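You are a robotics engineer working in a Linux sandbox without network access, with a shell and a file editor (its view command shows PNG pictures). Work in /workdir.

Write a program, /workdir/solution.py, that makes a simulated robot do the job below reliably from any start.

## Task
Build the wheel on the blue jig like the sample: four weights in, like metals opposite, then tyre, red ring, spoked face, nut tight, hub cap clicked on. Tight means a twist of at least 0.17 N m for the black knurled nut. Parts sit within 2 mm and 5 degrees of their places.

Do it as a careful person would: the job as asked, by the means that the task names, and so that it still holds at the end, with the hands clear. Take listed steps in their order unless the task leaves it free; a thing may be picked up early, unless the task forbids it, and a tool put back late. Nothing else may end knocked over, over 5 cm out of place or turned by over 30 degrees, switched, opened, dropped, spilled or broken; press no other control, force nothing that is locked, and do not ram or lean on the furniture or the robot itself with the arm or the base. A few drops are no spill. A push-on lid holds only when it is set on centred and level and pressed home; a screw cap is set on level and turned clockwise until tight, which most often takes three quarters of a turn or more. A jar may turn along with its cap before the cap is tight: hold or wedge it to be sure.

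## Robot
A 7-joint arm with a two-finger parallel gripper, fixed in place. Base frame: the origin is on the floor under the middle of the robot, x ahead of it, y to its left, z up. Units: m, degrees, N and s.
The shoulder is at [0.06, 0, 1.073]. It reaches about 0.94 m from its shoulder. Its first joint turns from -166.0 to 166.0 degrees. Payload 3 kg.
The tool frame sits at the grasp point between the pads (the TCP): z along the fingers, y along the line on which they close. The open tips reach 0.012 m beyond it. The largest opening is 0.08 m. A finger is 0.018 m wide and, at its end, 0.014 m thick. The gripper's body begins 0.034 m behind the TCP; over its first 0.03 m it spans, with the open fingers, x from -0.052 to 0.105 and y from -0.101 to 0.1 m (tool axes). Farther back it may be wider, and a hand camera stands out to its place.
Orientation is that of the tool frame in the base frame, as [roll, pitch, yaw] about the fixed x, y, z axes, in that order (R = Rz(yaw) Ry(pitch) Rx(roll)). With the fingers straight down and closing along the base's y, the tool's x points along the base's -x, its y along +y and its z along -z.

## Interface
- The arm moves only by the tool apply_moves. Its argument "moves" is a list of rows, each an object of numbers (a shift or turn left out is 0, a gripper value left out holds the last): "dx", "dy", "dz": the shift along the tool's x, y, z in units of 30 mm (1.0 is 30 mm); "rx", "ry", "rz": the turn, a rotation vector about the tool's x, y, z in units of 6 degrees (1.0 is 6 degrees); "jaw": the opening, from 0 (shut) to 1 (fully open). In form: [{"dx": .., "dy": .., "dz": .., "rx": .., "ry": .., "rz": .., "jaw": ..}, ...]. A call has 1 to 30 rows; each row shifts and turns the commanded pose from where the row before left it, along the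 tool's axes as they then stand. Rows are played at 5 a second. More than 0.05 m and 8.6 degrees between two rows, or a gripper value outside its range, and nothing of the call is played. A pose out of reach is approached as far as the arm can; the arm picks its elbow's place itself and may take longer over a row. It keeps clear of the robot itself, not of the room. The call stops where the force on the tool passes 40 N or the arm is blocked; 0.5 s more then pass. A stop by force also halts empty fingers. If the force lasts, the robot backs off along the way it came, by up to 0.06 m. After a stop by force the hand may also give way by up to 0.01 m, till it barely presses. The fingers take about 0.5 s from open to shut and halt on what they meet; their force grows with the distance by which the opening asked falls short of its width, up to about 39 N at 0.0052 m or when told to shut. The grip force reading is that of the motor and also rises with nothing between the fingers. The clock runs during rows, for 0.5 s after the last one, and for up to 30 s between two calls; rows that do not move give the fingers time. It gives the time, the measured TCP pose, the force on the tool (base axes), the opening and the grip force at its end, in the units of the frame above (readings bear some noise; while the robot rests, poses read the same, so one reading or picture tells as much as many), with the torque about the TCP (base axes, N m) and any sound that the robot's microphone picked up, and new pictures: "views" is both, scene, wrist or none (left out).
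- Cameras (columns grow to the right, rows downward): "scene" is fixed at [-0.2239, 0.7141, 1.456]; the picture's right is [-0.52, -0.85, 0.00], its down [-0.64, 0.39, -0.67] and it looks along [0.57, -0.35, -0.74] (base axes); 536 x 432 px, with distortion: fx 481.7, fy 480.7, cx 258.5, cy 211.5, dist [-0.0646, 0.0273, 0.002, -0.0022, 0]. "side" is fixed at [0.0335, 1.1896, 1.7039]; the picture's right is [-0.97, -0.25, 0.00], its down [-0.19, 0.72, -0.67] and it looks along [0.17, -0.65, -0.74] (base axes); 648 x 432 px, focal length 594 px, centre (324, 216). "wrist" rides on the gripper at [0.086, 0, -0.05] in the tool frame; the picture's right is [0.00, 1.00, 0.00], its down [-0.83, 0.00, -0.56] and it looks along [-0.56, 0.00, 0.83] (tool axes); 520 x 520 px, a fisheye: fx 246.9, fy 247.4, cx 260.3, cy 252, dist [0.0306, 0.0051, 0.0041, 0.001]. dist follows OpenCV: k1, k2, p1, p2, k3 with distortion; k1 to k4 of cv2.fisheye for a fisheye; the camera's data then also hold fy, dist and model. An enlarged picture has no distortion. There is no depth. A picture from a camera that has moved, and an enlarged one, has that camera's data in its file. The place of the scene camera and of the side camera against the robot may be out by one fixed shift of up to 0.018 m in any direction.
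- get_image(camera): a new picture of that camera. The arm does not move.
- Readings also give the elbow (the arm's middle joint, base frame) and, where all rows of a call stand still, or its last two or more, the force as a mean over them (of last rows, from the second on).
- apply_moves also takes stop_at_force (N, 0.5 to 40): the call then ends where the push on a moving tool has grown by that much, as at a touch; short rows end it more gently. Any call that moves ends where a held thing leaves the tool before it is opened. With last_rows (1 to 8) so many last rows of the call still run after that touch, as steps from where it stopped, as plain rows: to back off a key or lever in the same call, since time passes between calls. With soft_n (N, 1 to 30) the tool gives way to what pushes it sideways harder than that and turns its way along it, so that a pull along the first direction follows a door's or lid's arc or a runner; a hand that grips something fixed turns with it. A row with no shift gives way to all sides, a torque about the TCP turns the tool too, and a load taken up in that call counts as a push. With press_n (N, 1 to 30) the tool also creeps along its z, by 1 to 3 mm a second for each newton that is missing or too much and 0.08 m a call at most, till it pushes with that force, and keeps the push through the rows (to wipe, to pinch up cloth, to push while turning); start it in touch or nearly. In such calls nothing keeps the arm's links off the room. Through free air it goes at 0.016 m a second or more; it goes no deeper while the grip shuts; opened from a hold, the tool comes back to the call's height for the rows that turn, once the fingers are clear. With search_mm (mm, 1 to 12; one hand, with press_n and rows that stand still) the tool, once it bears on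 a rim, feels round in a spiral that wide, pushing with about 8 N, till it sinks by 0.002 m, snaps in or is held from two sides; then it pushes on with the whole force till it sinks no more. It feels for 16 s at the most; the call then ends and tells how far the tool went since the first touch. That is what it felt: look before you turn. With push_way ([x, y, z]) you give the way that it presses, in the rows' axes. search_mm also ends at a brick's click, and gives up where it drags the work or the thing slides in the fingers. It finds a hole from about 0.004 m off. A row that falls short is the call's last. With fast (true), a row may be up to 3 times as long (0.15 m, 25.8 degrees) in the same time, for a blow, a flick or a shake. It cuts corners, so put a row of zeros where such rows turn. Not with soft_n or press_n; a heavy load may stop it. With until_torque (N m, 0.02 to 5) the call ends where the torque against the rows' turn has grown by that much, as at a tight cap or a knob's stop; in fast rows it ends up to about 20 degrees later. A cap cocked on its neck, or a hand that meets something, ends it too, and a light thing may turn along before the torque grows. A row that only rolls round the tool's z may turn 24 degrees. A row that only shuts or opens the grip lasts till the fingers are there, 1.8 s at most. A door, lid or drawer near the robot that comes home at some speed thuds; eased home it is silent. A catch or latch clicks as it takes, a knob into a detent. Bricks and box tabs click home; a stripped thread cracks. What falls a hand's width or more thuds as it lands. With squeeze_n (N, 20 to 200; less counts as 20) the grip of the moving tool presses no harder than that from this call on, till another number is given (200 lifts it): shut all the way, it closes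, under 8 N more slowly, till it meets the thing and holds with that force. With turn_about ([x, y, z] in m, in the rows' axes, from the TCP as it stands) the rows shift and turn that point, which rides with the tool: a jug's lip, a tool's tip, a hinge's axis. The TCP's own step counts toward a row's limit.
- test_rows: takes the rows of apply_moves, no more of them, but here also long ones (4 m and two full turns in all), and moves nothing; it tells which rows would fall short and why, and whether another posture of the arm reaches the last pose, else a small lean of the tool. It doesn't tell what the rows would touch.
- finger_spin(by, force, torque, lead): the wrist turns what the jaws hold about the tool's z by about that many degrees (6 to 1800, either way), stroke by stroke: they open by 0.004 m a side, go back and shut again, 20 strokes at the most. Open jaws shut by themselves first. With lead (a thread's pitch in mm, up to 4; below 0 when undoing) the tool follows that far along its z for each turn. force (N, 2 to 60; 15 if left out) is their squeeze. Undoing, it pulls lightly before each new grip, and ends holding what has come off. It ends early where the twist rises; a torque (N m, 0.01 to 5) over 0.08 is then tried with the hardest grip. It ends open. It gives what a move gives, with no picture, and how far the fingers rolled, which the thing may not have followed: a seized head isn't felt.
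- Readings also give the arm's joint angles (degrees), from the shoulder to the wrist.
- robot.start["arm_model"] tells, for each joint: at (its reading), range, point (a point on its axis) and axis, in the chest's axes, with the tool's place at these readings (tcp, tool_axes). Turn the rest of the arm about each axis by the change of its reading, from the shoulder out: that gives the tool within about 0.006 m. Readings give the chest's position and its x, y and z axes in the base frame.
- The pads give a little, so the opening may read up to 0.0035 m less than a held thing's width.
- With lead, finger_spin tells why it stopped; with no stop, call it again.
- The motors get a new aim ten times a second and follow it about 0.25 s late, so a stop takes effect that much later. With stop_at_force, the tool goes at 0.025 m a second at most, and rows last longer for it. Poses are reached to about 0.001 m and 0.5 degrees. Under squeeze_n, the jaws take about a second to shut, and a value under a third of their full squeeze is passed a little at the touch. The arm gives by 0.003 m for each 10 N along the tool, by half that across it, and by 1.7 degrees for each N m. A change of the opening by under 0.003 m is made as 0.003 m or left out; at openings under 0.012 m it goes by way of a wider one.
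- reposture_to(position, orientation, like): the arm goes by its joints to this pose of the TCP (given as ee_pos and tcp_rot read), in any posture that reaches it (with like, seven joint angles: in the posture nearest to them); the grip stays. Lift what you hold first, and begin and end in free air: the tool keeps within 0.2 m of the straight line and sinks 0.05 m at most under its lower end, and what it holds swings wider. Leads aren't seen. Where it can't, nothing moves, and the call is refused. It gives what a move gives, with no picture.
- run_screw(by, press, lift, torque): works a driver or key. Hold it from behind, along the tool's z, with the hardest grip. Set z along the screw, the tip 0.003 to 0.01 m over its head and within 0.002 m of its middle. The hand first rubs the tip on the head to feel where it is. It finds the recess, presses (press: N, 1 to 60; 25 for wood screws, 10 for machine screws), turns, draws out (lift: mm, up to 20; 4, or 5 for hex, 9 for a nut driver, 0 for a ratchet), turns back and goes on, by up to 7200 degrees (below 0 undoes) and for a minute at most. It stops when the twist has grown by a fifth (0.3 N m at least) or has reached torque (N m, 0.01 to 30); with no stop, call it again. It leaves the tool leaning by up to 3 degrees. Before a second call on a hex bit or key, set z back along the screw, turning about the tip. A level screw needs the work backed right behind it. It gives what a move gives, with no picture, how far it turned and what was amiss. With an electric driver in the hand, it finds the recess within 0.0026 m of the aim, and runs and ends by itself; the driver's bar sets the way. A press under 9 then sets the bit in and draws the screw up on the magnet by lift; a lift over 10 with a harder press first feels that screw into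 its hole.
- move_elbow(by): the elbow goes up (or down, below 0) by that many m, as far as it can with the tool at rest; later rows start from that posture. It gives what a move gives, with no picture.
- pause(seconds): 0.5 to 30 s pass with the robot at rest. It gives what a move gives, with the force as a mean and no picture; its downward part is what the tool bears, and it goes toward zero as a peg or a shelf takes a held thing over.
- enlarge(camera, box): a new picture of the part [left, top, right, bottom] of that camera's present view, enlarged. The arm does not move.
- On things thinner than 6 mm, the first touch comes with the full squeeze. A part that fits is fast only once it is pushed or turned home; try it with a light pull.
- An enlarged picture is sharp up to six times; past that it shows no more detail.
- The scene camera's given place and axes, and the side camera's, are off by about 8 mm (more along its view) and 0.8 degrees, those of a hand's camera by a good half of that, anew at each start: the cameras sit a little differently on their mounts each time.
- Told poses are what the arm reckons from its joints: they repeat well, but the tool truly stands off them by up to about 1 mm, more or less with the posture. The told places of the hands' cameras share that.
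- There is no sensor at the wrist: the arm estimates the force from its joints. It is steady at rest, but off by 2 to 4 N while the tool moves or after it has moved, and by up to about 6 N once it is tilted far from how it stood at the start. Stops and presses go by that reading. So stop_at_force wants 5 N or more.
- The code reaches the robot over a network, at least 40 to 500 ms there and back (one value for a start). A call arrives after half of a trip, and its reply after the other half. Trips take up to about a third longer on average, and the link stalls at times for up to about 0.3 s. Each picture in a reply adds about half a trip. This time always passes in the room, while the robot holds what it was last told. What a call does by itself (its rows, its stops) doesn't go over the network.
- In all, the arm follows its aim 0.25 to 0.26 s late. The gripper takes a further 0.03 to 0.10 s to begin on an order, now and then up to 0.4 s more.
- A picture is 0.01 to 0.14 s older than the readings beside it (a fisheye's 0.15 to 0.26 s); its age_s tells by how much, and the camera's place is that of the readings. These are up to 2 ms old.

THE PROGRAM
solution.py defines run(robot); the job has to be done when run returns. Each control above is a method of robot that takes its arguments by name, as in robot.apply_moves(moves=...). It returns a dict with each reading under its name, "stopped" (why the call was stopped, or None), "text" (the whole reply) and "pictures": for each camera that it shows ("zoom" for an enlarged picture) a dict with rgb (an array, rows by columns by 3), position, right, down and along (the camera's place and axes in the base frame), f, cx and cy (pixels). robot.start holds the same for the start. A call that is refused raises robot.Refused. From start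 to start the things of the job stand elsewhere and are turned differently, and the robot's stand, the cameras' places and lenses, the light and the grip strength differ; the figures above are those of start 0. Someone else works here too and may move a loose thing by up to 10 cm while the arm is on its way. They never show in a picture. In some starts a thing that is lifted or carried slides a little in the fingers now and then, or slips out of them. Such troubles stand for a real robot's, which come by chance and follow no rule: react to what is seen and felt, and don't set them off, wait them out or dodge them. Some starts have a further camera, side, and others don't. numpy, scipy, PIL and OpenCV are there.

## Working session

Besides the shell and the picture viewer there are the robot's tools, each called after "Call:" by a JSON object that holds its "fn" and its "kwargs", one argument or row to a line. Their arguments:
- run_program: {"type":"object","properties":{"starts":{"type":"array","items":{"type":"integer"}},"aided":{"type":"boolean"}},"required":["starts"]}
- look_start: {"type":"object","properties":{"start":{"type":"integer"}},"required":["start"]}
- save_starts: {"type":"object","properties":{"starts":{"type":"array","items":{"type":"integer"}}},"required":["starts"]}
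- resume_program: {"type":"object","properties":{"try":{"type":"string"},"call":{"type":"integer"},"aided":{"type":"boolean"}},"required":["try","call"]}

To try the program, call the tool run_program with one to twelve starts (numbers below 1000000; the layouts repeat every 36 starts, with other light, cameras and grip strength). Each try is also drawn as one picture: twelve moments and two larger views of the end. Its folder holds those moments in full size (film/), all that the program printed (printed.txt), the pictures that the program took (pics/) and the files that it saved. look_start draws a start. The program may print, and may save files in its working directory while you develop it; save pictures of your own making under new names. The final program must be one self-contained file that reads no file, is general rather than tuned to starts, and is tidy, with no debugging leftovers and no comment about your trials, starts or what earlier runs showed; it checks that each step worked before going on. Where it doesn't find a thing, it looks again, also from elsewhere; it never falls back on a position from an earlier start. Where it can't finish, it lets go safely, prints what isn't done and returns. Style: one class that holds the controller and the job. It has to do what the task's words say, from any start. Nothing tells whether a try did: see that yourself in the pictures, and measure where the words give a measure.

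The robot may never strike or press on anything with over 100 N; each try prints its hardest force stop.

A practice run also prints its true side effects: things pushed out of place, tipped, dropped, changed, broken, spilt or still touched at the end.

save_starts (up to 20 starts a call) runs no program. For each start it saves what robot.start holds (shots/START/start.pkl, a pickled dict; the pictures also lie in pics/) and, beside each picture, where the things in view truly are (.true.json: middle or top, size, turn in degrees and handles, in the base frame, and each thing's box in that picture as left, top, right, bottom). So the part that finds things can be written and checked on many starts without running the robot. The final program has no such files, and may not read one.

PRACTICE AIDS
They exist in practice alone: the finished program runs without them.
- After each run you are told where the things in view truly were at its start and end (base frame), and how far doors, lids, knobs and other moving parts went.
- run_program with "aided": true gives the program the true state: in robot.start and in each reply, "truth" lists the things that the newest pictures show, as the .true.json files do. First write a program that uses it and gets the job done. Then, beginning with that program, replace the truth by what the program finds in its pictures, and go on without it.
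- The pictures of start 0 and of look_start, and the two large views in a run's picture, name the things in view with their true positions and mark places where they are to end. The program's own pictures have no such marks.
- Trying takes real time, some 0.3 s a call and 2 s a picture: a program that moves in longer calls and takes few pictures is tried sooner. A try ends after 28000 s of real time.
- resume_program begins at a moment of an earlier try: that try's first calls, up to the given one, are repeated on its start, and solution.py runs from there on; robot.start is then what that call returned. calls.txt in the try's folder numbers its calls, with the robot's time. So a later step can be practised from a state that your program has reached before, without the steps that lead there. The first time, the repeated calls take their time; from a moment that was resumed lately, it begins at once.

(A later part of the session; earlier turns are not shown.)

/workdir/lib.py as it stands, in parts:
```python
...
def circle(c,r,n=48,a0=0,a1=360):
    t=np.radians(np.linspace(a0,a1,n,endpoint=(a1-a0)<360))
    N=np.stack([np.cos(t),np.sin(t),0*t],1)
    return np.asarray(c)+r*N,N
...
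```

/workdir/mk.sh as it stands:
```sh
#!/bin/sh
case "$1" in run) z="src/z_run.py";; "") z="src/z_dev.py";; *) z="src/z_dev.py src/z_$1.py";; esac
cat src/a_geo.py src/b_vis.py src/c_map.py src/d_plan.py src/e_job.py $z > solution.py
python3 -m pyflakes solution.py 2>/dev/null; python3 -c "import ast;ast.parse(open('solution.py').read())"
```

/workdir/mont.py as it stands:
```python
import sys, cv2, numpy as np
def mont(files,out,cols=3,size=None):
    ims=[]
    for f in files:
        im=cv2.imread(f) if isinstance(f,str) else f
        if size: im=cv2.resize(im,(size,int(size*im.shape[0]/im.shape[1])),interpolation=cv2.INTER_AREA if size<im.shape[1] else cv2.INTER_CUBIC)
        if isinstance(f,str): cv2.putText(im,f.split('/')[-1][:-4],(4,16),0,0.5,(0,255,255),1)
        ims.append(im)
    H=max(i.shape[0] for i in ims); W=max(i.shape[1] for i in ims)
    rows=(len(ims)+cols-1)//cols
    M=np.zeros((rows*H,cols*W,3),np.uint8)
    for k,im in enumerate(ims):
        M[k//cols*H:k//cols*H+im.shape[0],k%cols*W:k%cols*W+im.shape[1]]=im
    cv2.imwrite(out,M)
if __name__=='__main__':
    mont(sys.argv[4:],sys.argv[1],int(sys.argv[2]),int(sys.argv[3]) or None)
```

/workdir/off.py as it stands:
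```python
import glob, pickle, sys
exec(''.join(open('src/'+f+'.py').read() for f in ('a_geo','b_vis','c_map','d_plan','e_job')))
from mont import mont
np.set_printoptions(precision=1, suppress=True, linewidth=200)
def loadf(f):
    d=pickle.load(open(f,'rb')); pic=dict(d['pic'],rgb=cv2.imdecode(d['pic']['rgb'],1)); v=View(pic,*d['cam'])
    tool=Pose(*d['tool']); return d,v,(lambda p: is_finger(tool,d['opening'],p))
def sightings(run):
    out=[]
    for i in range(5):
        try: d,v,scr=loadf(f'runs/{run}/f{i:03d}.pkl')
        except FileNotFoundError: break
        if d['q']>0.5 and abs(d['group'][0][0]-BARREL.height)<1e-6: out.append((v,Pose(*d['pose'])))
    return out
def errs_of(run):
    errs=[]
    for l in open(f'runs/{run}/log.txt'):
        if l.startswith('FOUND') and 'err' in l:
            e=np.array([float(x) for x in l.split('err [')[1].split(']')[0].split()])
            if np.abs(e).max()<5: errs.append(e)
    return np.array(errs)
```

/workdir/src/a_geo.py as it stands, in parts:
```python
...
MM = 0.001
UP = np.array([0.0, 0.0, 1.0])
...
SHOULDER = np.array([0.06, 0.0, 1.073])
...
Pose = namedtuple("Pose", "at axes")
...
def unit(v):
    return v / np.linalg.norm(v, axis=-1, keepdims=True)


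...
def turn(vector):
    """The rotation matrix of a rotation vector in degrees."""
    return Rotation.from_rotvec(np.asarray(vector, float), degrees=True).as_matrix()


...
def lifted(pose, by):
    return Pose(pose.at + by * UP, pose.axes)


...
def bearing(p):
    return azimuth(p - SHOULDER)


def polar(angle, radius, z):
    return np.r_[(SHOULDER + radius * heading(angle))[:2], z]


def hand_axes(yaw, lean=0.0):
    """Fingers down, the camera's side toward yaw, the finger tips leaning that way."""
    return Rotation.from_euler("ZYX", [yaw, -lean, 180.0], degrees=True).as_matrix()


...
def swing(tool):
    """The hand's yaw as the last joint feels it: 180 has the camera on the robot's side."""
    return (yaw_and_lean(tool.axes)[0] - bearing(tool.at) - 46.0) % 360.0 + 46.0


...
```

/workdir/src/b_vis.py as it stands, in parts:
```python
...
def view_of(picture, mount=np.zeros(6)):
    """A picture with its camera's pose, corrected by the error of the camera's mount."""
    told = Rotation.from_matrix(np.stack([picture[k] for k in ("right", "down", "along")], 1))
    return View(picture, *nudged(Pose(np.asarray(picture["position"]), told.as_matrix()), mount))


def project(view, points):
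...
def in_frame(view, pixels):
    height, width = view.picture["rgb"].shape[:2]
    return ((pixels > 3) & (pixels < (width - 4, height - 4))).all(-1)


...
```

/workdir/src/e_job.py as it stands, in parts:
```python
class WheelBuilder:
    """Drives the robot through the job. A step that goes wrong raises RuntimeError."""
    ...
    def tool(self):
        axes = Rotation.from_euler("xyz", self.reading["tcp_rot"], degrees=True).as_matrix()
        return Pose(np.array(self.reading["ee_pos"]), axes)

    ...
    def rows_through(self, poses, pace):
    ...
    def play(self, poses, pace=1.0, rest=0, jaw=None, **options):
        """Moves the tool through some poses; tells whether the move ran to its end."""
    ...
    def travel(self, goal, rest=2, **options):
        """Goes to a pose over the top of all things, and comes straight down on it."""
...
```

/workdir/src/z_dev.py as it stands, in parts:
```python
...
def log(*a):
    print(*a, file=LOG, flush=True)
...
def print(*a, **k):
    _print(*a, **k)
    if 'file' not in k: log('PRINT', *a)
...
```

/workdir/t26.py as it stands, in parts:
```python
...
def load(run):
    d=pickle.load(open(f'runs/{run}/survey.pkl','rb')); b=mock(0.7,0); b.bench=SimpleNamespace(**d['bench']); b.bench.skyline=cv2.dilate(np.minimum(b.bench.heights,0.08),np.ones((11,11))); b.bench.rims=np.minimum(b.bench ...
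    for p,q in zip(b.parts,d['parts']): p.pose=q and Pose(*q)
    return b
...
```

```bash
cd /workdir && cut -c1-250 runs/041_start130/log.txt
```

```text
start 122.95285962867555 [ 56.7 -39.4  55.6 132.7  32.9  75.   95.6] [ -87.1  -99.8 1346.8]
refused 115 it found no way there; nothing moved
refused 105 it found no way there; nothing moved
refused 95 it found no way there; nothing moved
refused 85 it found no way there; nothing moved
refused 75 it found no way there; nothing moved
refused 65 it found no way there; nothing moved
fail 0.47 70 111 [ 12.9 -79.7  62.3 127.2  64.4 108.4   1.3] [-253.     2.9 1166.9] ["out of reach, approached as far as the arm can: row 6 (row 6: the arm would meet the robot's body; short by 0.011 m and 7.0 degrees)"]
refused it found no way there; nothing moved
fail 0.63 70 98 [ -6.2 -77.8  69.3 115.5  62.9 106.2 -64.6] [-233.   110.  1168.1] ["out of reach, approached as far as the arm can: row 6 (row 6: the arm would meet the robot's body; short by 0.012 m and 6.0 degrees)"]
refused it found no way there; nothing moved
fail 0.79 70 98 [ -6.2 -77.9  69.2 115.6  63.  106.2 -64.4] [-233.1  108.9 1168. ] ["out of reach, approached as far as the arm can: row 1 (row 1: the arm would meet the robot's body; short by 0.032 m and 11.0 degrees)"]
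refused it found no way there; nothing moved
mount [0. 0. 0. 0. 0. 0.] wheel None cpu 0.753738183
```

```bash
cd /workdir && ls runs/041_start130/film runs/041_start130/pics; cat runs/041_start130/pics/000_*.json | cut -c1-600
```

```text
runs/041_start130/film:
00_0s.png
01_0s.png
02_6s.png
03_6s.png
04_6s.png
05_6s.png
06_11s.png
07_11s.png
08_11s.png
09_11s.png
10_11s.png
11_11s.png

runs/041_start130/pics:
000_scene.json
000_scene.png
000_side.json
000_side.png
000_wrist.json
000_wrist.png
{"position": [0.4893, -0.0864, 1.3335], "right": [0.8559, 0.5172, 0.0], "down": [0.2606, -0.4313, -0.8637], "along": [-0.4467, 0.7393, -0.5039], "f": 467.5, "cx": 258.5, "cy": 211.5, "fy": 466.5, "dist": [-0.0646, 0.0273, 0.002, -0.0022, 0], "model": "radial", "age_s": 0.035}{"position": [-0.5609, 0.7819, 1.3337], "right": [-0.4129, -0.9108, 0.0], "down": [-0.4521, 0.205, -0.8681], "along": [0.7907, -0.3585, -0.4964], "f": 586.4, "cx": 324.0, "cy": 216.0, "age_s": 0.03}{"position": [-0.2647, 0.3696, 1.1563], "right": [-0.0024, 1.0, -0.0037], "down": [0.8287, 0.004, 0.5598], "along": [0.5598, -
```

Call:
{"fn": "save_starts", "kwargs": {
  "starts": [130]
}}

```text
shots/130: start.pkl, pics/000_scene.true.json, pics/000_wrist.true.json, pics/000_side.true.json
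```

```bash
cd /workdir && python3 - <<'EOF'
import cv2
from mont import mont
mont([cv2.imread(f) for f in ('shots/130/pics/000_side.png','shots/130/pics/000_wrist.png','runs/041_start130/film/03_6s.png','shots/5/pics/000_wrist.png')],'tmp/m.png',2,600)
EOF
```

```text
(no output)
```

View /workdir/tmp/m.png

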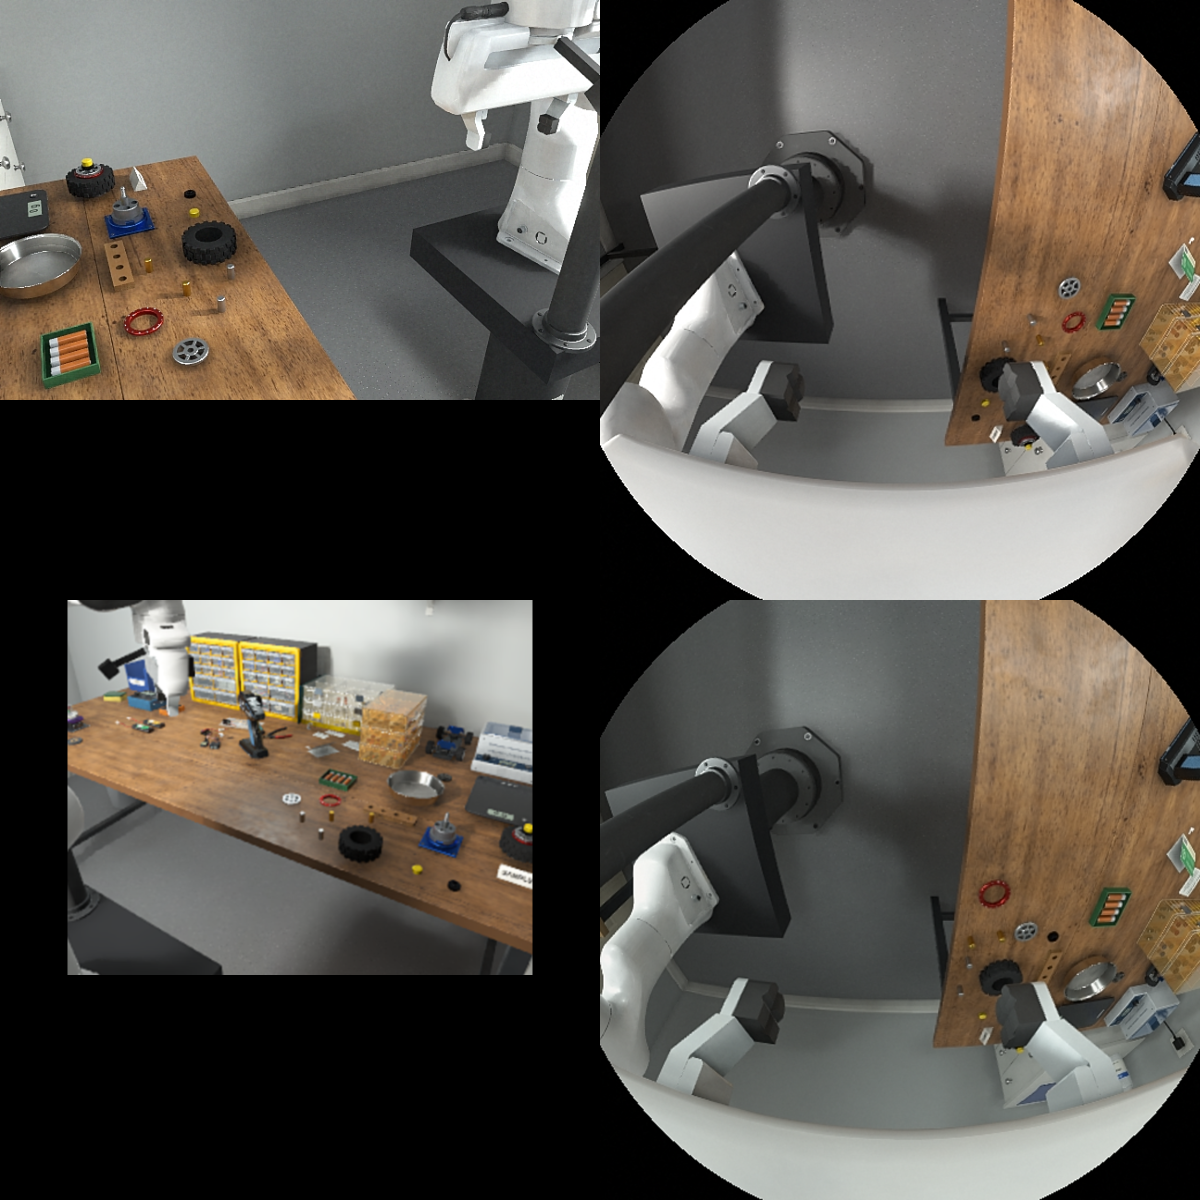

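```bash
cd /workdir && cat > src/z_pole.py <<'EOF'
def only(self):
    r = self.robot
    def q(): return round(bearing(self.tool.at)), round(swing(self.tool)), np.array(self.reading['joint angles']), np.array(self.reading['elbow']) / MM, [l[40:150] for l in self.reading['text'].split('\n') if 'reach' in l]
    def away():
        t = self.tool; by = min(65 - bearing(t.at), 0)
        self.play([Pose(SHOULDER + turn(a * UP) @ (t.at - SHOULDER), turn(a * UP) @ t.axes) for a in np.linspace(0, by, 6)[1:]])
        log('away', *q())
    def rep(angle=65):
        try:
            self.reading = r.reposture_to(position=polar(angle, 0.52, 1.05).tolist(), orientation=[180.0, 0.0, float(angle - 60)], like=[float(angle), 0.0, 0.0, 125.0, 0.0, 55.0, -120.0])
            log('ok', angle, *q(), self.reading['clock'])
        except r.Refused as e: log('refused', angle, e)
    log('start', *q())
    j0 = self.reading['joint angles']; t0 = self.tool
    away(); rep()
    for rad in (0.47, 0.63, 0.79):
        for a in (85, 100, 112, 125):
            try: self.travel(Pose(polar(a, rad, 1.03), hand_axes(a, 15)))
            except RuntimeError as e:
                log('fail', rad, a, *q()); break
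            log('at', rad, a, *q())
        away(); rep()
    for a, rad, sw in ((100, 0.5, 200), (100, 0.5, 75), (100, 0.47, 370), (105, 0.55, 75), (105, 0.55, 370)):
        try: self.travel(Pose(polar(a, rad, 1.0), hand_axes(a + sw)))
        except RuntimeError as e: log('fail')
        log('at', rad, a, *q())
    away(); rep()
    try:
        self.reading = r.reposture_to(position=[-0.15, 0.40, 1.11], orientation=[180.0, 0.0, 180.0], like=j0); log('back', *q())
        try: self.travel(Pose(polar(94, 0.47, 1.03), hand_axes(94, 15)))
        except RuntimeError as e: log('jam')
        log('at', *q()); away(); rep()
    except r.Refused as e: log('refused', e)
WheelBuilder.build = only
EOF
sh mk.sh pole
```

```text
(no output)
```

Call:
{"fn": "run_program", "kwargs": {
  "starts": [130],
  "aided": true
}}

```text
start 130: the program ran to its end; ended at 39 s after 27 calls; force stops 0; side effects: none; picture: runs/043_start130/film.png
truly, at the start (base frame, m): brass wheel weight middle [0.225, 0.712, 0.763], turned 81.0 degrees; brass wheel weight middle [0.138, 0.668, 0.763], turned -169.0 degrees; steel wheel weight middle [0.15, 0.59, 0.763], turned 118.0 degrees; steel wheel weight middle [0.078, 0.629, 0.763], turned 110.0 degrees; knobbly crawler tyre middle [0.243, 0.6, 0.768], turned 11.0 degrees; red bead ring middle [0.098, 0.744, 0.754], turned 112.0 degrees; spoked wheel face middle [0.008, 0.695, 0.754], turned -94.0 degrees; black knurled nut middle [0.453, 0.584, 0.757], turned 42.0 degrees; yellow hub cap middle [0.375, 0.595, 0.755], turned 13.0 degrees
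truly, at the end (base frame, m): brass wheel weight middle [0.225, 0.712, 0.763], turned 81.0 degrees; brass wheel weight middle [0.138, 0.668, 0.763], turned -169.0 degrees; steel wheel weight middle [0.15, 0.59, 0.763], turned 118.0 degrees; steel wheel weight middle [0.078, 0.629, 0.763], turned 110.0 degrees; knobbly crawler tyre middle [0.243, 0.6, 0.768], turned 11.0 degrees; red bead ring middle [0.098, 0.744, 0.754], turned 112.0 degrees; spoked wheel face middle [0.008, 0.695, 0.754], turned -94.0 degrees; black knurled nut middle [0.453, 0.584, 0.757], turned 42.0 degrees; yellow hub cap middle [0.375, 0.595, 0.755], turned 13.0 degrees; fresh cell middle [0.041, 0.85, 0.759], turned 0.0 degrees; fresh cell middle [0.06, 0.85, 0.759], turned 0.0 degrees; cell tray middle [0.07, 0.85, 0.759], turned 0.0 degrees; fresh cell middle [0.079, 0.85, 0.759], turned 0.0 degrees; fresh cell middle [0.098, 0.85, 0.759], turned 0.0 degrees; transmitter middle [-0.27, 0.905, 0.846], turned -31.0 degrees
truly, parts that move: brake knob turns from -120 (shut) to 120 (open) degrees: -0 at the start, -0 to -0 on the way, -0 at the end
```

```bash
cd /workdir && sed 's/  */ /g' runs/042_start130/log.txt | cut -c1-220
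```

```text
sed: can't read runs/042_start130/log.txt: No such file or directory
```

```bash
cd /workdir && sed 's/  */ /g' runs/043_start130/log.txt | cut -c1-220
```

```text
start 123 57 [ 56.7 -39.4 55.6 132.7 32.9 75. 95.6] [ -87.1 -99.8 1346.8] []
away 107 57 [ 6.6 -88.3 57.3 127.8 67.1 114.3 69.2] [-259.9 33. 1127.1] ["rm can: row 3 (row 3: the arm would meet the robot's body; short by 0.011 m and 1.0 degrees)"]
refused 65 it found no way there; nothing moved
fail 0.47 85 91 271 [ -6.1 -97.1 64.1 129.8 71.4 106.4 -141.8] [-248.1 106.9 1069.1] ["rm can: row 16 (row 16: the arm would meet the robot's body; short by 0.009 m and 13.0 degrees)"]
away 91 271 [ -6.5 -96.9 64.1 130. 71.2 106.2 -141.7] [-248.1 110.1 1070.9] ["rm can: row 1 (row 1: the arm would meet the robot's body; short by 0.037 m and 5.0 degrees)"]
refused 65 it found no way there; nothing moved
fail 0.63 85 91 273 [ -6.8 -96.5 64.4 129.6 71.4 105.6 -143.2] [-247.1 112.2 1072.9] ["rm can: row 1 (row 1: the arm would meet the robot's body; short by 0.026 m and 12.0 degrees)"]
away 90 273 [ -6.9 -96.4 64.4 129.5 71.4 105.6 -143.2] [-247.1 112.2 1072.9] ["rm can: row 1 (row 1: the arm would meet the robot's body; short by 0.04 m and 5.0 degrees)"]
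refused 65 it found no way there; nothing moved
fail 0.79 85 90 285 [ -8.4 -87.4 69.4 124.2 70. 95.9 -150.5] [-239.9 122.1 1115.8] ["rm can: row 1 (row 1: the arm would meet the robot's body; short by 0.011 m and 3.0 degrees)"]
away 90 285 [ -8.4 -87.5 69.4 124.4 70.1 95.6 -150.5] [-239.9 122.1 1115.8] ["rm can: row 1 (row 1: the arm would meet the robot's body; short by 0.042 m and 5.0 degrees)"]
refused 65 it found no way there; nothing moved
at 0.5 100 100 200 [ 0. -84.9 74.1 126.8 76.5 99.5 -68.7] [-253. 79.1 1123.9] []
at 0.5 100 100 75 [ 0.2 -83.8 74.4 126.5 75.5 98.6 56.8] [-252.2 78.1 1129. ] []
at 0.47 100 100 337 [ 0.1 -94.9 70. 130.8 80.3 108.6 -208.8] [-257.2 77. 1073.8] ["rm can: row 18 (row 18: the arm would meet the robot's body; short by 0.002 m and 16.0 degrees)"]
at 0.55 105 105 75 [ -1.7 -83.5 76.2 117. 77.8 99. 59.7] [-249.2 88.9 1128.1] []
at 0.55 105 105 346 [ 0.9 -70.1 81.7 117.7 68.9 87.8 -208.7] [-234.1 77.2 1191.9] ["rm can: row 18 (row 18: the arm would meet the robot's body; short by 0.0 m and 9.0 degrees)"]
away 103 346 [ -0.8 -69.4 81.8 118. 68.3 87.4 -208.9] [-231. 84.9 1195.1] ["rm can: row 1 (row 1: the arm would meet the robot's body; short by 0.019 m and 2.0 degrees)"]
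refused 65 it found no way there; nothing moved
refused it found no way there; nothing moved
mount [0. 0. 0. 0. 0. 0.] wheel None cpu 0.747021467
```

```bash
cd /workdir && cat > t47.py <<'EOF'
exec(open('off.py').read())
ims=[]
for i in list(range(36))+[130]:
    s=pickle.load(open(f'shots/{i}/start.pkl','rb'))
    for n,p in s['pictures'].items():
        v=view_of(p); pts=np.array([[-0.17,0.175,z] for z in (0.75,1.0,1.1,1.2,1.3,1.4,1.5)])
        px=project(v,pts); ok=in_frame(v,px)&((pts-v.at)@v.axes[:,2]>0)
        if ok[4:].any() or (ok[3] and n!='wrist'):
            im=p['rgb'][...,::-1].copy()
            for u,z in zip(px[ok],pts[ok,2]): cv2.circle(im,tuple(np.int32(u)),3,(0,0,255),-1); cv2.putText(im,f'{z:.1f}',tuple(np.int32(u)+5),0,0.5,(0,0,255))
            print(i,n,pts[ok,2]); ims.append(im)
mont(ims[:6],'tmp/m.png',3,430)
EOF
python3 t47.py
```

```text
0 side [0.8 1.  1.1 1.2]
13 side [0.8 1.  1.1 1.2]
```

```bash
cd /workdir && cat > src/z_pole.py <<'EOF'
def only(self):
    r = self.robot
    def q(): return round(bearing(self.tool.at)), round(swing(self.tool)), np.array(self.reading['joint angles']), np.array(self.reading['elbow']) / MM, [l[40:150] for l in self.reading['text'].split('\n') if 'reach' in l]
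    t = self.tool
    self.reading = r.reposture_to(position=polar(75, 0.62, 1.1).tolist(), orientation=[180.0, 0.0, 165.0])
    log(*q())
    for k, (a, b) in enumerate(((60, 0), (75, -20), (75, 20))):
        self.play([Pose(polar(75, 0.55, 1.15), hand_axes(165 + b) @ turn((a, 0, 0)))], rest=2, views='wrist'); log(*q())
        p = self.reading['pictures']['wrist']; v = view_of(p); im = p['rgb'][..., ::-1].copy()
        for z in np.arange(0.75, 1.7, 0.1):
            u = project(v, np.array([-0.17, 0.175, z])); cv2.circle(im, tuple(np.int32(u)), 2, (0, 0, 255), -1); cv2.putText(im, f'{z:.2f}', tuple(np.int32(u) + (3, -8)), 0, 0.3, (0, 0, 255))
        cv2.imwrite(f'mast{k}.png', im)
WheelBuilder.build = only
EOF
sh mk.sh pole
```

```text
(no output)
```

Call:
{"fn": "run_program", "kwargs": {
  "starts": [19],
  "aided": true
}}

```text
start 19: the program ran to its end; ended at 7 s after 4 calls; force stops 0; side effects: none; picture: runs/044_start19/film.png
truly, at the start (base frame, m): brass wheel weight middle [0.239, 0.709, 0.763], turned -12.0 degrees; brass wheel weight middle [0.115, 0.63, 0.763], turned -136.0 degrees; steel wheel weight middle [0.334, 0.495, 0.763], turned 60.0 degrees; steel wheel weight middle [0.184, 0.588, 0.763], turned -141.0 degrees; knobbly crawler tyre middle [0.384, 0.616, 0.768], turned -3.0 degrees; red bead ring middle [0.267, 0.544, 0.754], turned 118.0 degrees; spoked wheel face middle [0.273, 0.632, 0.754], turned 172.0 degrees; black knurled nut middle [0.516, 0.557, 0.757], turned -154.0 degrees; yellow hub cap middle [0.655, 0.551, 0.755], turned -65.0 degrees; fresh cell middle [0.141, 0.8, 0.759], turned 0.0 degrees; fresh cell middle [0.16, 0.8, 0.759], turned 0.0 degrees; fresh cell middle [0.179,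 0.8, 0.759], turned 0.0 degrees; cell tray middle [0.17, 0.8, 0.759], turned 0.0 degrees; fresh cell middle [0.198, 0.8, 0.759], turned 0.0 degrees; wooden weight block middle [0.357, 0.708, 0.756], turned 0.0 degrees
truly, at the end (base frame, m): brass wheel weight middle [0.239, 0.709, 0.763], turned -12.0 degrees; brass wheel weight middle [0.115, 0.63, 0.763], turned -136.0 degrees; steel wheel weight middle [0.334, 0.495, 0.763], turned 60.0 degrees; steel wheel weight middle [0.184, 0.588, 0.763], turned -141.0 degrees; knobbly crawler tyre middle [0.384, 0.616, 0.768], turned -3.0 degrees; red bead ring middle [0.267, 0.544, 0.754], turned 118.0 degrees; spoked wheel face middle [0.273, 0.632, 0.754], turned 172.0 degrees; black knurled nut middle [0.516, 0.557, 0.757], turned -154.0 degrees; yellow hub cap middle [0.655, 0.551, 0.755], turned -65.0 degrees; wooden weight block middle [0.357, 0.708, 0.756], turned 0.0 degrees
```

```bash
cd /workdir && d=$(ls -d runs/*_start19 | tail -1); sed 's/  */ /g' $d/log.txt | cut -c1-220; python3 - <<EOF
import cv2
from mont import mont
mont([cv2.imread(f'$d/mast{k}.png') for k in range(3)],'tmp/m.png',3,520)
EOF
```

```text
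75 90 [78.7 11.5 -4.2 99.3 1.2 69.3 89.2] [ 94. 140. 1366.1] []
75 90 [ 77.6 51.3 -6.9 31.3 3.4 149.8 87.9] [ 133.9 289. 1207. ] ['rm can: row 8 (row 8: the arm is stretched; short by 0.01 m and 8.0 degrees)']
75 89 [ 76. 53.6 -3.7 27.2 2.7 152.3 89.8] [ 138. 293. 1194.3] ['rm can: row 1 (row 1: the arm is stretched; short by 0.002 m and 7.0 degrees)']
75 89 [ 74.9 51.6 0.7 30.9 -0.5 150.9 90.6] [ 136.9 289. 1204.2] ['rm can: row 1 (row 1: the arm is stretched; short by 0.002 m and 7.0 degrees)']
mount [0. 0. 0. 0. 0. 0.] wheel None cpu 0.659133366
```

View /workdir/tmp/m.png

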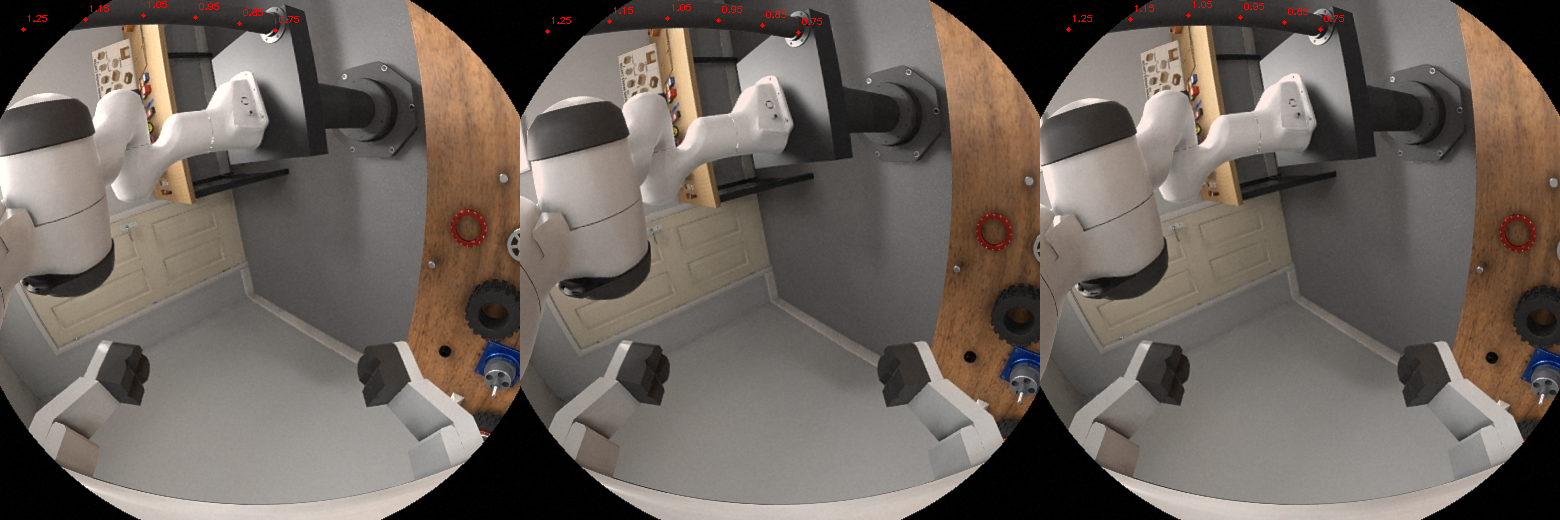

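```bash
cd /workdir && cat > t48.py <<'EOF'
exec(open('off.py').read())
M=np.array([-0.17,0.175,0])
for i in [1,2,3,5,17,23,32,130]:
    s=pickle.load(open(f'shots/{i}/start.pkl','rb')); m=s['arm_model']; P=np.array(m['point'])+s['chest position']; A=np.array(m['axis'])
    w=P[4]; a=A[4]; start=w-0.384*a
    t=((M-w)[:2]@a[:2])/(a[:2]@a[:2]); c=w+t*a
    side=np.cross(unit(np.r_[a[:2],0]),M-c)[2]
    print(i,round(bearing(np.array(s['ee_pos']))),'elbow',P[3]/MM,'fore',start/MM,'wrist',w/MM,'closest',c/MM,'mast to left by %.0f'%(side/MM))
EOF
python3 t48.py
```

```text
1 108 elbow [  20.9  -36.2 1395.2] fore [  -1.4    6.9 1461.9] wrist [ -55.3  317.8 1243.1] closest [ -34.6  198.5 1327.1] mast to left by 137
2 103 elbow [ -22.9  -13.1 1388.6] fore [ -48.1   31.4 1453.3] wrist [ -43.5  348.5 1236.7] closest [ -46.   173.2 1356.4] mast to left by 124
3 107 elbow [   8.   -33.8 1393.6] fore [ -15.5    9.3 1460. ] wrist [ -53.6  323.4 1242.4] closest [ -37.5  191.1 1334.1] mast to left by 133
5 115 elbow [  30.2   26.3 1397.2] fore [  12.7   56.5 1471.9] wrist [-120.2  378.8 1311. ] closest [ -55.6  222.2 1389.2] mast to left by 124
17 111 elbow [  20.4   45.4 1394. ] fore [  -0.8   91.1 1459.3] wrist [ -89.6  383.3 1226.6] closest [ -38.4  215.  1360.7] mast to left by 138
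23 111 elbow [  21.9  -18.4 1396.8] fore [   3.1   10.  1472. ] wrist [ -82.9  352.6 1321.5] closest [ -46.1  206.1 1385.9] mast to left by 128
32 106 elbow [   5.7  -36.3 1392.9] fore [ -17.8    8.3 1458.2] wrist [ -47.9  319.2 1234.8] closest [ -35.2  188.  1329. ] mast to left by 135
130 123 elbow [ -87.  -100.3 1346.8] fore [-133.3  -86.7 1413.7] wrist [-170.1  282.1 1313.4] closest [-159.5  176.  1342.2] mast to left by 11
```

```bash
cd /workdir && cat > src/z_pole.py <<'EOF'
def only(self):
    r = self.robot
    def q(): return round(bearing(self.tool.at)), round(swing(self.tool)), self.tool.at / MM, np.array(self.reading['joint angles']), np.array(self.reading['elbow']) / MM, [l[40:150] for l in self.reading['text'].split('\n') if 'reach' in l]
    t = self.tool
    def test(name, poses, pace=1):
        try: log(name, r.r.test_rows(moves=self.rows_through(poses, pace))['text'][-330:].replace('\n', ' | '))
        except r.Refused as e: log(name, 'refused', e)
    def arc(by, roll=0): return Pose(SHOULDER + turn(by * UP) @ (t.at - SHOULDER), turn((by + roll) * UP) @ t.axes)
    test('long', [arc(-17, 17)], 3); test('longer', [arc(-40, 40)], 10); test('up', [lifted(t, 0.3), lifted(arc(-40, 40), 0.3)])
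    for i in range(3):
        self.reading = r.move_elbow(by=0.3); log('elbow', *q())
    self.play([arc(-17, 17)], 3); log('fast', *q())
    self.play([arc(-35, 35)], 3); log('fast', *q())
WheelBuilder.build = only
EOF
sh mk.sh pole
```

```text
(no output)
```

Call:
{"fn": "run_program", "kwargs": {
  "starts": [130],
  "aided": true
}}

```text
start 130: the program ran to its end; ended at 7 s after 8 calls; force stops 0; side effects: none; picture: runs/045_start130/film.png
truly, at the start (base frame, m): brass wheel weight middle [0.225, 0.712, 0.763], turned 81.0 degrees; brass wheel weight middle [0.138, 0.668, 0.763], turned -169.0 degrees; steel wheel weight middle [0.15, 0.59, 0.763], turned 118.0 degrees; steel wheel weight middle [0.078, 0.629, 0.763], turned 110.0 degrees; knobbly crawler tyre middle [0.243, 0.6, 0.768], turned 11.0 degrees; red bead ring middle [0.098, 0.744, 0.754], turned 112.0 degrees; spoked wheel face middle [0.008, 0.695, 0.754], turned -94.0 degrees; black knurled nut middle [0.453, 0.584, 0.757], turned 42.0 degrees; yellow hub cap middle [0.375, 0.595, 0.755], turned 13.0 degrees
truly, at the end (base frame, m): brass wheel weight middle [0.225, 0.712, 0.763], turned 81.0 degrees; brass wheel weight middle [0.138, 0.668, 0.763], turned -169.0 degrees; steel wheel weight middle [0.15, 0.59, 0.763], turned 118.0 degrees; steel wheel weight middle [0.078, 0.629, 0.763], turned 110.0 degrees; knobbly crawler tyre middle [0.243, 0.6, 0.768], turned 11.0 degrees; red bead ring middle [0.098, 0.744, 0.754], turned 112.0 degrees; spoked wheel face middle [0.008, 0.695, 0.754], turned -94.0 degrees; black knurled nut middle [0.453, 0.584, 0.757], turned 42.0 degrees; yellow hub cap middle [0.375, 0.595, 0.755], turned 13.0 degrees
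```

```bash
cd /workdir && d=$(ls -d runs/*_start130 | tail -1); sed 's/  */ /g' $d/log.txt | cut -c1-400
```

```text
long would fall short: row 1 (row 1: the arm would meet the robot's body; short by 0.02 m and 0.0 degrees; another posture of the arm reaches the last pose)
longer would fall short: row 1 (row 1: the arm would meet the robot's body; short by 0.193 m and 0.0 degrees; another posture of the arm reaches the last pose)
up would fall short: row 4, 5, 6, 7, 10, 11, 12, 13, 14 (row 4: the arm would meet the robot's body; short by 0.042 m and 0.0 degrees; another posture of the arm reaches the last pose)
elbow 123 57 [-179.3 369. 1106.1] [ 65.2 -33. 50. 133.4 26.2 71.4 101.2] [ -51. -89. 1367.1] ['rm can: row 1']
elbow 123 57 [-179.2 369. 1106.1] [ 65.2 -33. 50. 133.4 26.2 71.4 101.1] [ -51. -89. 1367.1] ['rm can: row 1']
elbow 123 57 [-179.2 369. 1106.1] [ 65.2 -33. 50. 133.4 26.3 71.4 101.1] [ -51. -89. 1367.1] ['rm can: row 1']
fast 107 73 [ -67.3 420.2 1105.7] [ 6.2 -88.1 57.4 127.6 67.3 114.5 53. ] [-260.1 34.8 1127.9] ["rm can: row 1 (row 1: the arm would meet the robot's body; short by 0.007 m and 0.0 degrees)"]
fast 102 78 [ -31.4 425.2 1106.1] [ -3.3 -96.1 53.9 127.7 71.2 122.1 45.6] [-255.2 84.8 1087.9] ["rm can: row 1 (row 1: the arm would meet the robot's body; short by 0.036 m and 0.0 degrees)"]
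mount [0. 0. 0. 0. 0. 0.] wheel None cpu 0.575585351
```

Call:
{"fn": "save_starts", "kwargs": {
  "starts": [1009,1010,1011,1012,1013,1015,1016,1019,1020,1022,1025,1030,1031,1034,1036,1039,1040,1045,1046,1047]
}}

```text
shots/1009: start.pkl, pics/000_scene.true.json, pics/000_wrist.true.json, pics/000_side.true.json
shots/1010: start.pkl, pics/000_scene.true.json, pics/000_wrist.true.json, pics/000_side.true.json
shots/1011: start.pkl, pics/000_scene.true.json, pics/000_wrist.true.json, pics/000_side.true.json
shots/1012: start.pkl, pics/000_scene.true.json, pics/000_wrist.true.json, pics/000_side.true.json
shots/1013: start.pkl, pics/000_scene.true.json, pics/000_wrist.true.json, pics/000_side.true.json
shots/1015: start.pkl, pics/000_scene.true.json, pics/000_wrist.true.json, pics/000_side.true.json
shots/1016: start.pkl, pics/000_scene.true.json, pics/000_wrist.true.json, pics/000_side.true.json
shots/1019: start.pkl, pics/000_scene.true.json, pics/000_wrist.true.json, pics/000_side.true.json
shots/1020: start.pkl, pics/000_scene.true.json, pics/000_wrist.true.json, pics/000_side.true.json
shots/1022: start.pkl, pics/000_scene.true.json, pics/000_wrist.true.json, pics/000_side.true.json
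shots/1025: start.pkl, pics/000_scene.true.json, pics/000_wrist.true.json, pics/000_side.true.json
shots/1030: start.pkl, pics/000_scene.true.json, pics/000_wrist.true.json, pics/000_side.true.json
shots/1031: start.pkl, pics/000_scene.true.json, pics/000_wrist.true.json, pics/000_side.true.json
shots/1034: start.pkl, pics/000_scene.true.json, pics/000_wrist.true.json, pics/000_side.true.json
shots/1036: start.pkl, pics/000_scene.true.json, pics/000_wrist.true.json, pics/000_side.true.json
shots/1039: start.pkl, pics/000_scene.true.json, pics/000_wrist.true.json, pics/000_side.true.json
shots/1040: start.pkl, pics/000_scene.true.json, pics/000_wrist.true.json, pics/000_side.true.json
shots/1045: start.pkl, pics/000_scene.true.json, pics/000_wrist.true.json, pics/000_side.true.json
shots/1046: start.pkl, pics/000_scene.true.json, pics/000_wrist.true.json, pics/000_side.true.json
shots/1047: start.pkl, pics/000_scene.true.json, pics/000_wrist.true.json, pics/000_side.true.json
```

Call:
{"fn": "save_starts", "kwargs": {
  "starts": [1048,1049,1051,1052,1055,1056,1058,1061,1066,1067,1070,1072,1075,1076,1081,1082,1083,1084,1085,1087]
}}

```text
shots/1048: start.pkl, pics/000_scene.true.json, pics/000_wrist.true.json, pics/000_side.true.json
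shots/1049: start.pkl, pics/000_scene.true.json, pics/000_wrist.true.json, pics/000_side.true.json
shots/1051: start.pkl, pics/000_scene.true.json, pics/000_wrist.true.json, pics/000_side.true.json
shots/1052: start.pkl, pics/000_scene.true.json, pics/000_wrist.true.json, pics/000_side.true.json
shots/1055: start.pkl, pics/000_scene.true.json, pics/000_wrist.true.json, pics/000_side.true.json
shots/1056: start.pkl, pics/000_scene.true.json, pics/000_wrist.true.json, pics/000_side.true.json
shots/1058: start.pkl, pics/000_scene.true.json, pics/000_wrist.true.json, pics/000_side.true.json
shots/1061: start.pkl, pics/000_scene.true.json, pics/000_wrist.true.json, pics/000_side.true.json
shots/1066: start.pkl, pics/000_scene.true.json, pics/000_wrist.true.json, pics/000_side.true.json
shots/1067: start.pkl, pics/000_scene.true.json, pics/000_wrist.true.json, pics/000_side.true.json
shots/1070: start.pkl, pics/000_scene.true.json, pics/000_wrist.true.json, pics/000_side.true.json
shots/1072: start.pkl, pics/000_scene.true.json, pics/000_wrist.true.json, pics/000_side.true.json
shots/1075: start.pkl, pics/000_scene.true.json, pics/000_wrist.true.json, pics/000_side.true.json
shots/1076: start.pkl, pics/000_scene.true.json, pics/000_wrist.true.json, pics/000_side.true.json
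shots/1081: start.pkl, pics/000_scene.true.json, pics/000_wrist.true.json, pics/000_side.true.json
shots/1082: start.pkl, pics/000_scene.true.json, pics/000_wrist.true.json, pics/000_side.true.json
shots/1083: start.pkl, pics/000_scene.true.json, pics/000_wrist.true.json, pics/000_side.true.json
shots/1084: start.pkl, pics/000_scene.true.json, pics/000_wrist.true.json, pics/000_side.true.json
shots/1085: start.pkl, pics/000_scene.true.json, pics/000_wrist.true.json, pics/000_side.true.json
shots/1087: start.pkl, pics/000_scene.true.json, pics/000_wrist.true.json, pics/000_side.true.json
```

```bash
cd /workdir && cat > t48.py <<'EOF'
exec(open('off.py').read())
import os
M=np.array([-0.17,0.175,0]); out=[]
for i in sorted(int(x) for x in os.listdir('shots')):
    s=pickle.load(open(f'shots/{i}/start.pkl','rb')); m=s['arm_model']; P=np.array(m['point'])+s['chest position']; A=np.array(m['axis'])
    w=P[4]; a=A[4]
    t=((M-w)[:2]@a[:2])/(a[:2]@a[:2]); c=w+t*a
    side=np.cross(unit(np.r_[a[:2],0]),M-c)[2]
    if i>35 or side<0.13: out.append(f"{i}({i%36}) b{bearing(np.array(s['ee_pos'])):.0f} m{side/MM:.0f}")
print(', '.join(out))
EOF
python3 t48.py
```

```text
2(2) b103 m124, 5(5) b115 m124, 11(11) b101 m119, 23(23) b111 m128, 130(22) b123 m11, 1009(1) b24 m245, 1010(2) b49 m288, 1011(3) b84 m247, 1012(4) b106 m133, 1013(5) b102 m94, 1015(7) b30 m257, 1016(8) b46 m286, 1019(11) b61 m285, 1020(12) b79 m259, 1022(14) b115 m120, 1025(17) b88 m236, 1030(22) b113 m118, 1031(23) b60 m286, 1034(26) b99 m155, 1036(28) b109 m134, 1039(31) b71 m275, 1040(32) b102 m134, 1045(1) b80 m257, 1046(2) b114 m121, 1047(3) b49 m286, 1048(4) b108 m139, 1049(5) b90 m202, 1051(7) b91 m220, 1052(8) b56 m330, 1055(11) b46 m286, 1056(12) b56 m321, 1058(14) b58 m288, 1061(17) b86 m234, 1066(22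) b40 m281, 1067(23) b31 m267, 1070(26) b76 m265, 1072(28) b47 m287, 1075(31) b99 m108, 1076(32) b107 m126, 1081(1) b62 m285, 1082(2) b108 m137, 1083(3) b35 m276, 1084(4) b42 m282, 1085(5) b59 m287, 1087(7) b89 m234
```

```bash
cd /workdir && cat > src/z_pole.py <<'EOF'
def only(self):
    r = self.robot
    def q(): return round(bearing(self.tool.at)), round(swing(self.tool)), self.tool.at / MM, np.array(self.reading['joint angles']), np.array(self.reading['elbow']) / MM, self.reading['stopped'], self.reading['clock']
    def rep(angle, radius, z, sw=180):
        try:
            self.reading = r.reposture_to(position=polar(angle, radius, z).tolist(), orientation=[180.0, 0.0, float(angle + sw)], like=[float(min(angle, 150)), 0.0, max(angle - 150.0, 0), 120.0, 0.0, 60.0, 180.0 - sw])
            log('ok', angle, radius, sw, *q()); return True
        except r.Refused as e: log('refused', angle, radius, sw, e)
    rep(70, 0.52, 1.05)
    for w in ((180, 0.5, 1.15, 180), (180, 0.5, 1.15, 90), (165, 0.52, 1.15, 90)):
        if rep(*w): break
    else:
        t = self.tool
        self.play([Pose(polar(a, 0.5, 1.12), hand_axes(a + 70)) for a in np.linspace(bearing(t.at), 180, 7)]); log('played', *q())
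        rep(180, 0.5, 1.15)
    for rad, z in ((0.15, 1.42), (0.2, 1.42), (0.12, 1.5)):
        if rep(180, rad, z): break
    rep(70, rad, z); rep(70, 0.52, 1.05, 300)
WheelBuilder.build = only
EOF
sh mk.sh pole
```

```text
(no output)
```

Call:
{"fn": "run_program", "kwargs": {
  "starts": [130],
  "aided": true
}}

```text
start 130: the program ran to its end; ended at 13 s after 6 calls; force stops 0; side effects: none; picture: runs/048_start130/film.png
truly, at the start (base frame, m): brass wheel weight middle [0.225, 0.712, 0.763], turned 81.0 degrees; brass wheel weight middle [0.138, 0.668, 0.763], turned -169.0 degrees; steel wheel weight middle [0.15, 0.59, 0.763], turned 118.0 degrees; steel wheel weight middle [0.078, 0.629, 0.763], turned 110.0 degrees; knobbly crawler tyre middle [0.243, 0.6, 0.768], turned 11.0 degrees; red bead ring middle [0.098, 0.744, 0.754], turned 112.0 degrees; spoked wheel face middle [0.008, 0.695, 0.754], turned -94.0 degrees; black knurled nut middle [0.453, 0.584, 0.757], turned 42.0 degrees; yellow hub cap middle [0.375, 0.595, 0.755], turned 13.0 degrees
truly, at the end (base frame, m): brass wheel weight middle [0.225, 0.712, 0.763], turned 81.0 degrees; brass wheel weight middle [0.138, 0.668, 0.763], turned -169.0 degrees; steel wheel weight middle [0.15, 0.59, 0.763], turned 118.0 degrees; steel wheel weight middle [0.078, 0.629, 0.763], turned 110.0 degrees; knobbly crawler tyre middle [0.243, 0.6, 0.768], turned 11.0 degrees; red bead ring middle [0.098, 0.744, 0.754], turned 112.0 degrees; spoked wheel face middle [0.008, 0.695, 0.754], turned -94.0 degrees; black knurled nut middle [0.453, 0.584, 0.757], turned 42.0 degrees; yellow hub cap middle [0.375, 0.595, 0.755], turned 13.0 degrees; grey rim barrel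 middle [0.395, 0.72, 0.799], turned 0.0 degrees; wooden weight block middle [0.257, 0.758, 0.756], turned 0.0 degrees
```

```bash
cd /workdir && d=$(ls -d runs/*_start130 | tail -1); sed 's/  */ /g' $d/log.txt | cut -c1-400
```

```text
refused 70 0.52 180 it found no way there; nothing moved
ok 180 0.5 180 -180 180 [-440. -0.1 1149.8] [144.4 -13.1 32.7 119. 7.2 72.3 -5.5] [ 37.1 -38. 1397.1] None 3.5
refused 180 0.15 180 it found no way there; nothing moved
ok 180 0.2 180 180 180 [-139.9 0.1 1420.1] [144.3 -48.6 11.6 103.1 10.6 124.1 -21.8] [ 199.9 -121.1 1343. ] None 5.8
ok 70 0.2 180 70 180 [ 128.4 187.5 1420.2] [ 67.6 -45.8 0.8 103.5 0.7 122.3 -1.4] [ -6. -155.8 1352. ] None 8.8
ok 70 0.52 300 70 300 [ 238.2 488.8 1049.9] [ 70. -3.3 0. 125.8 -0.2 57.6 -119.8] [ 82. 60. 1393.2] None 12.5
mount [0. 0. 0. 0. 0. 0.] wheel None cpu 0.533831838
```

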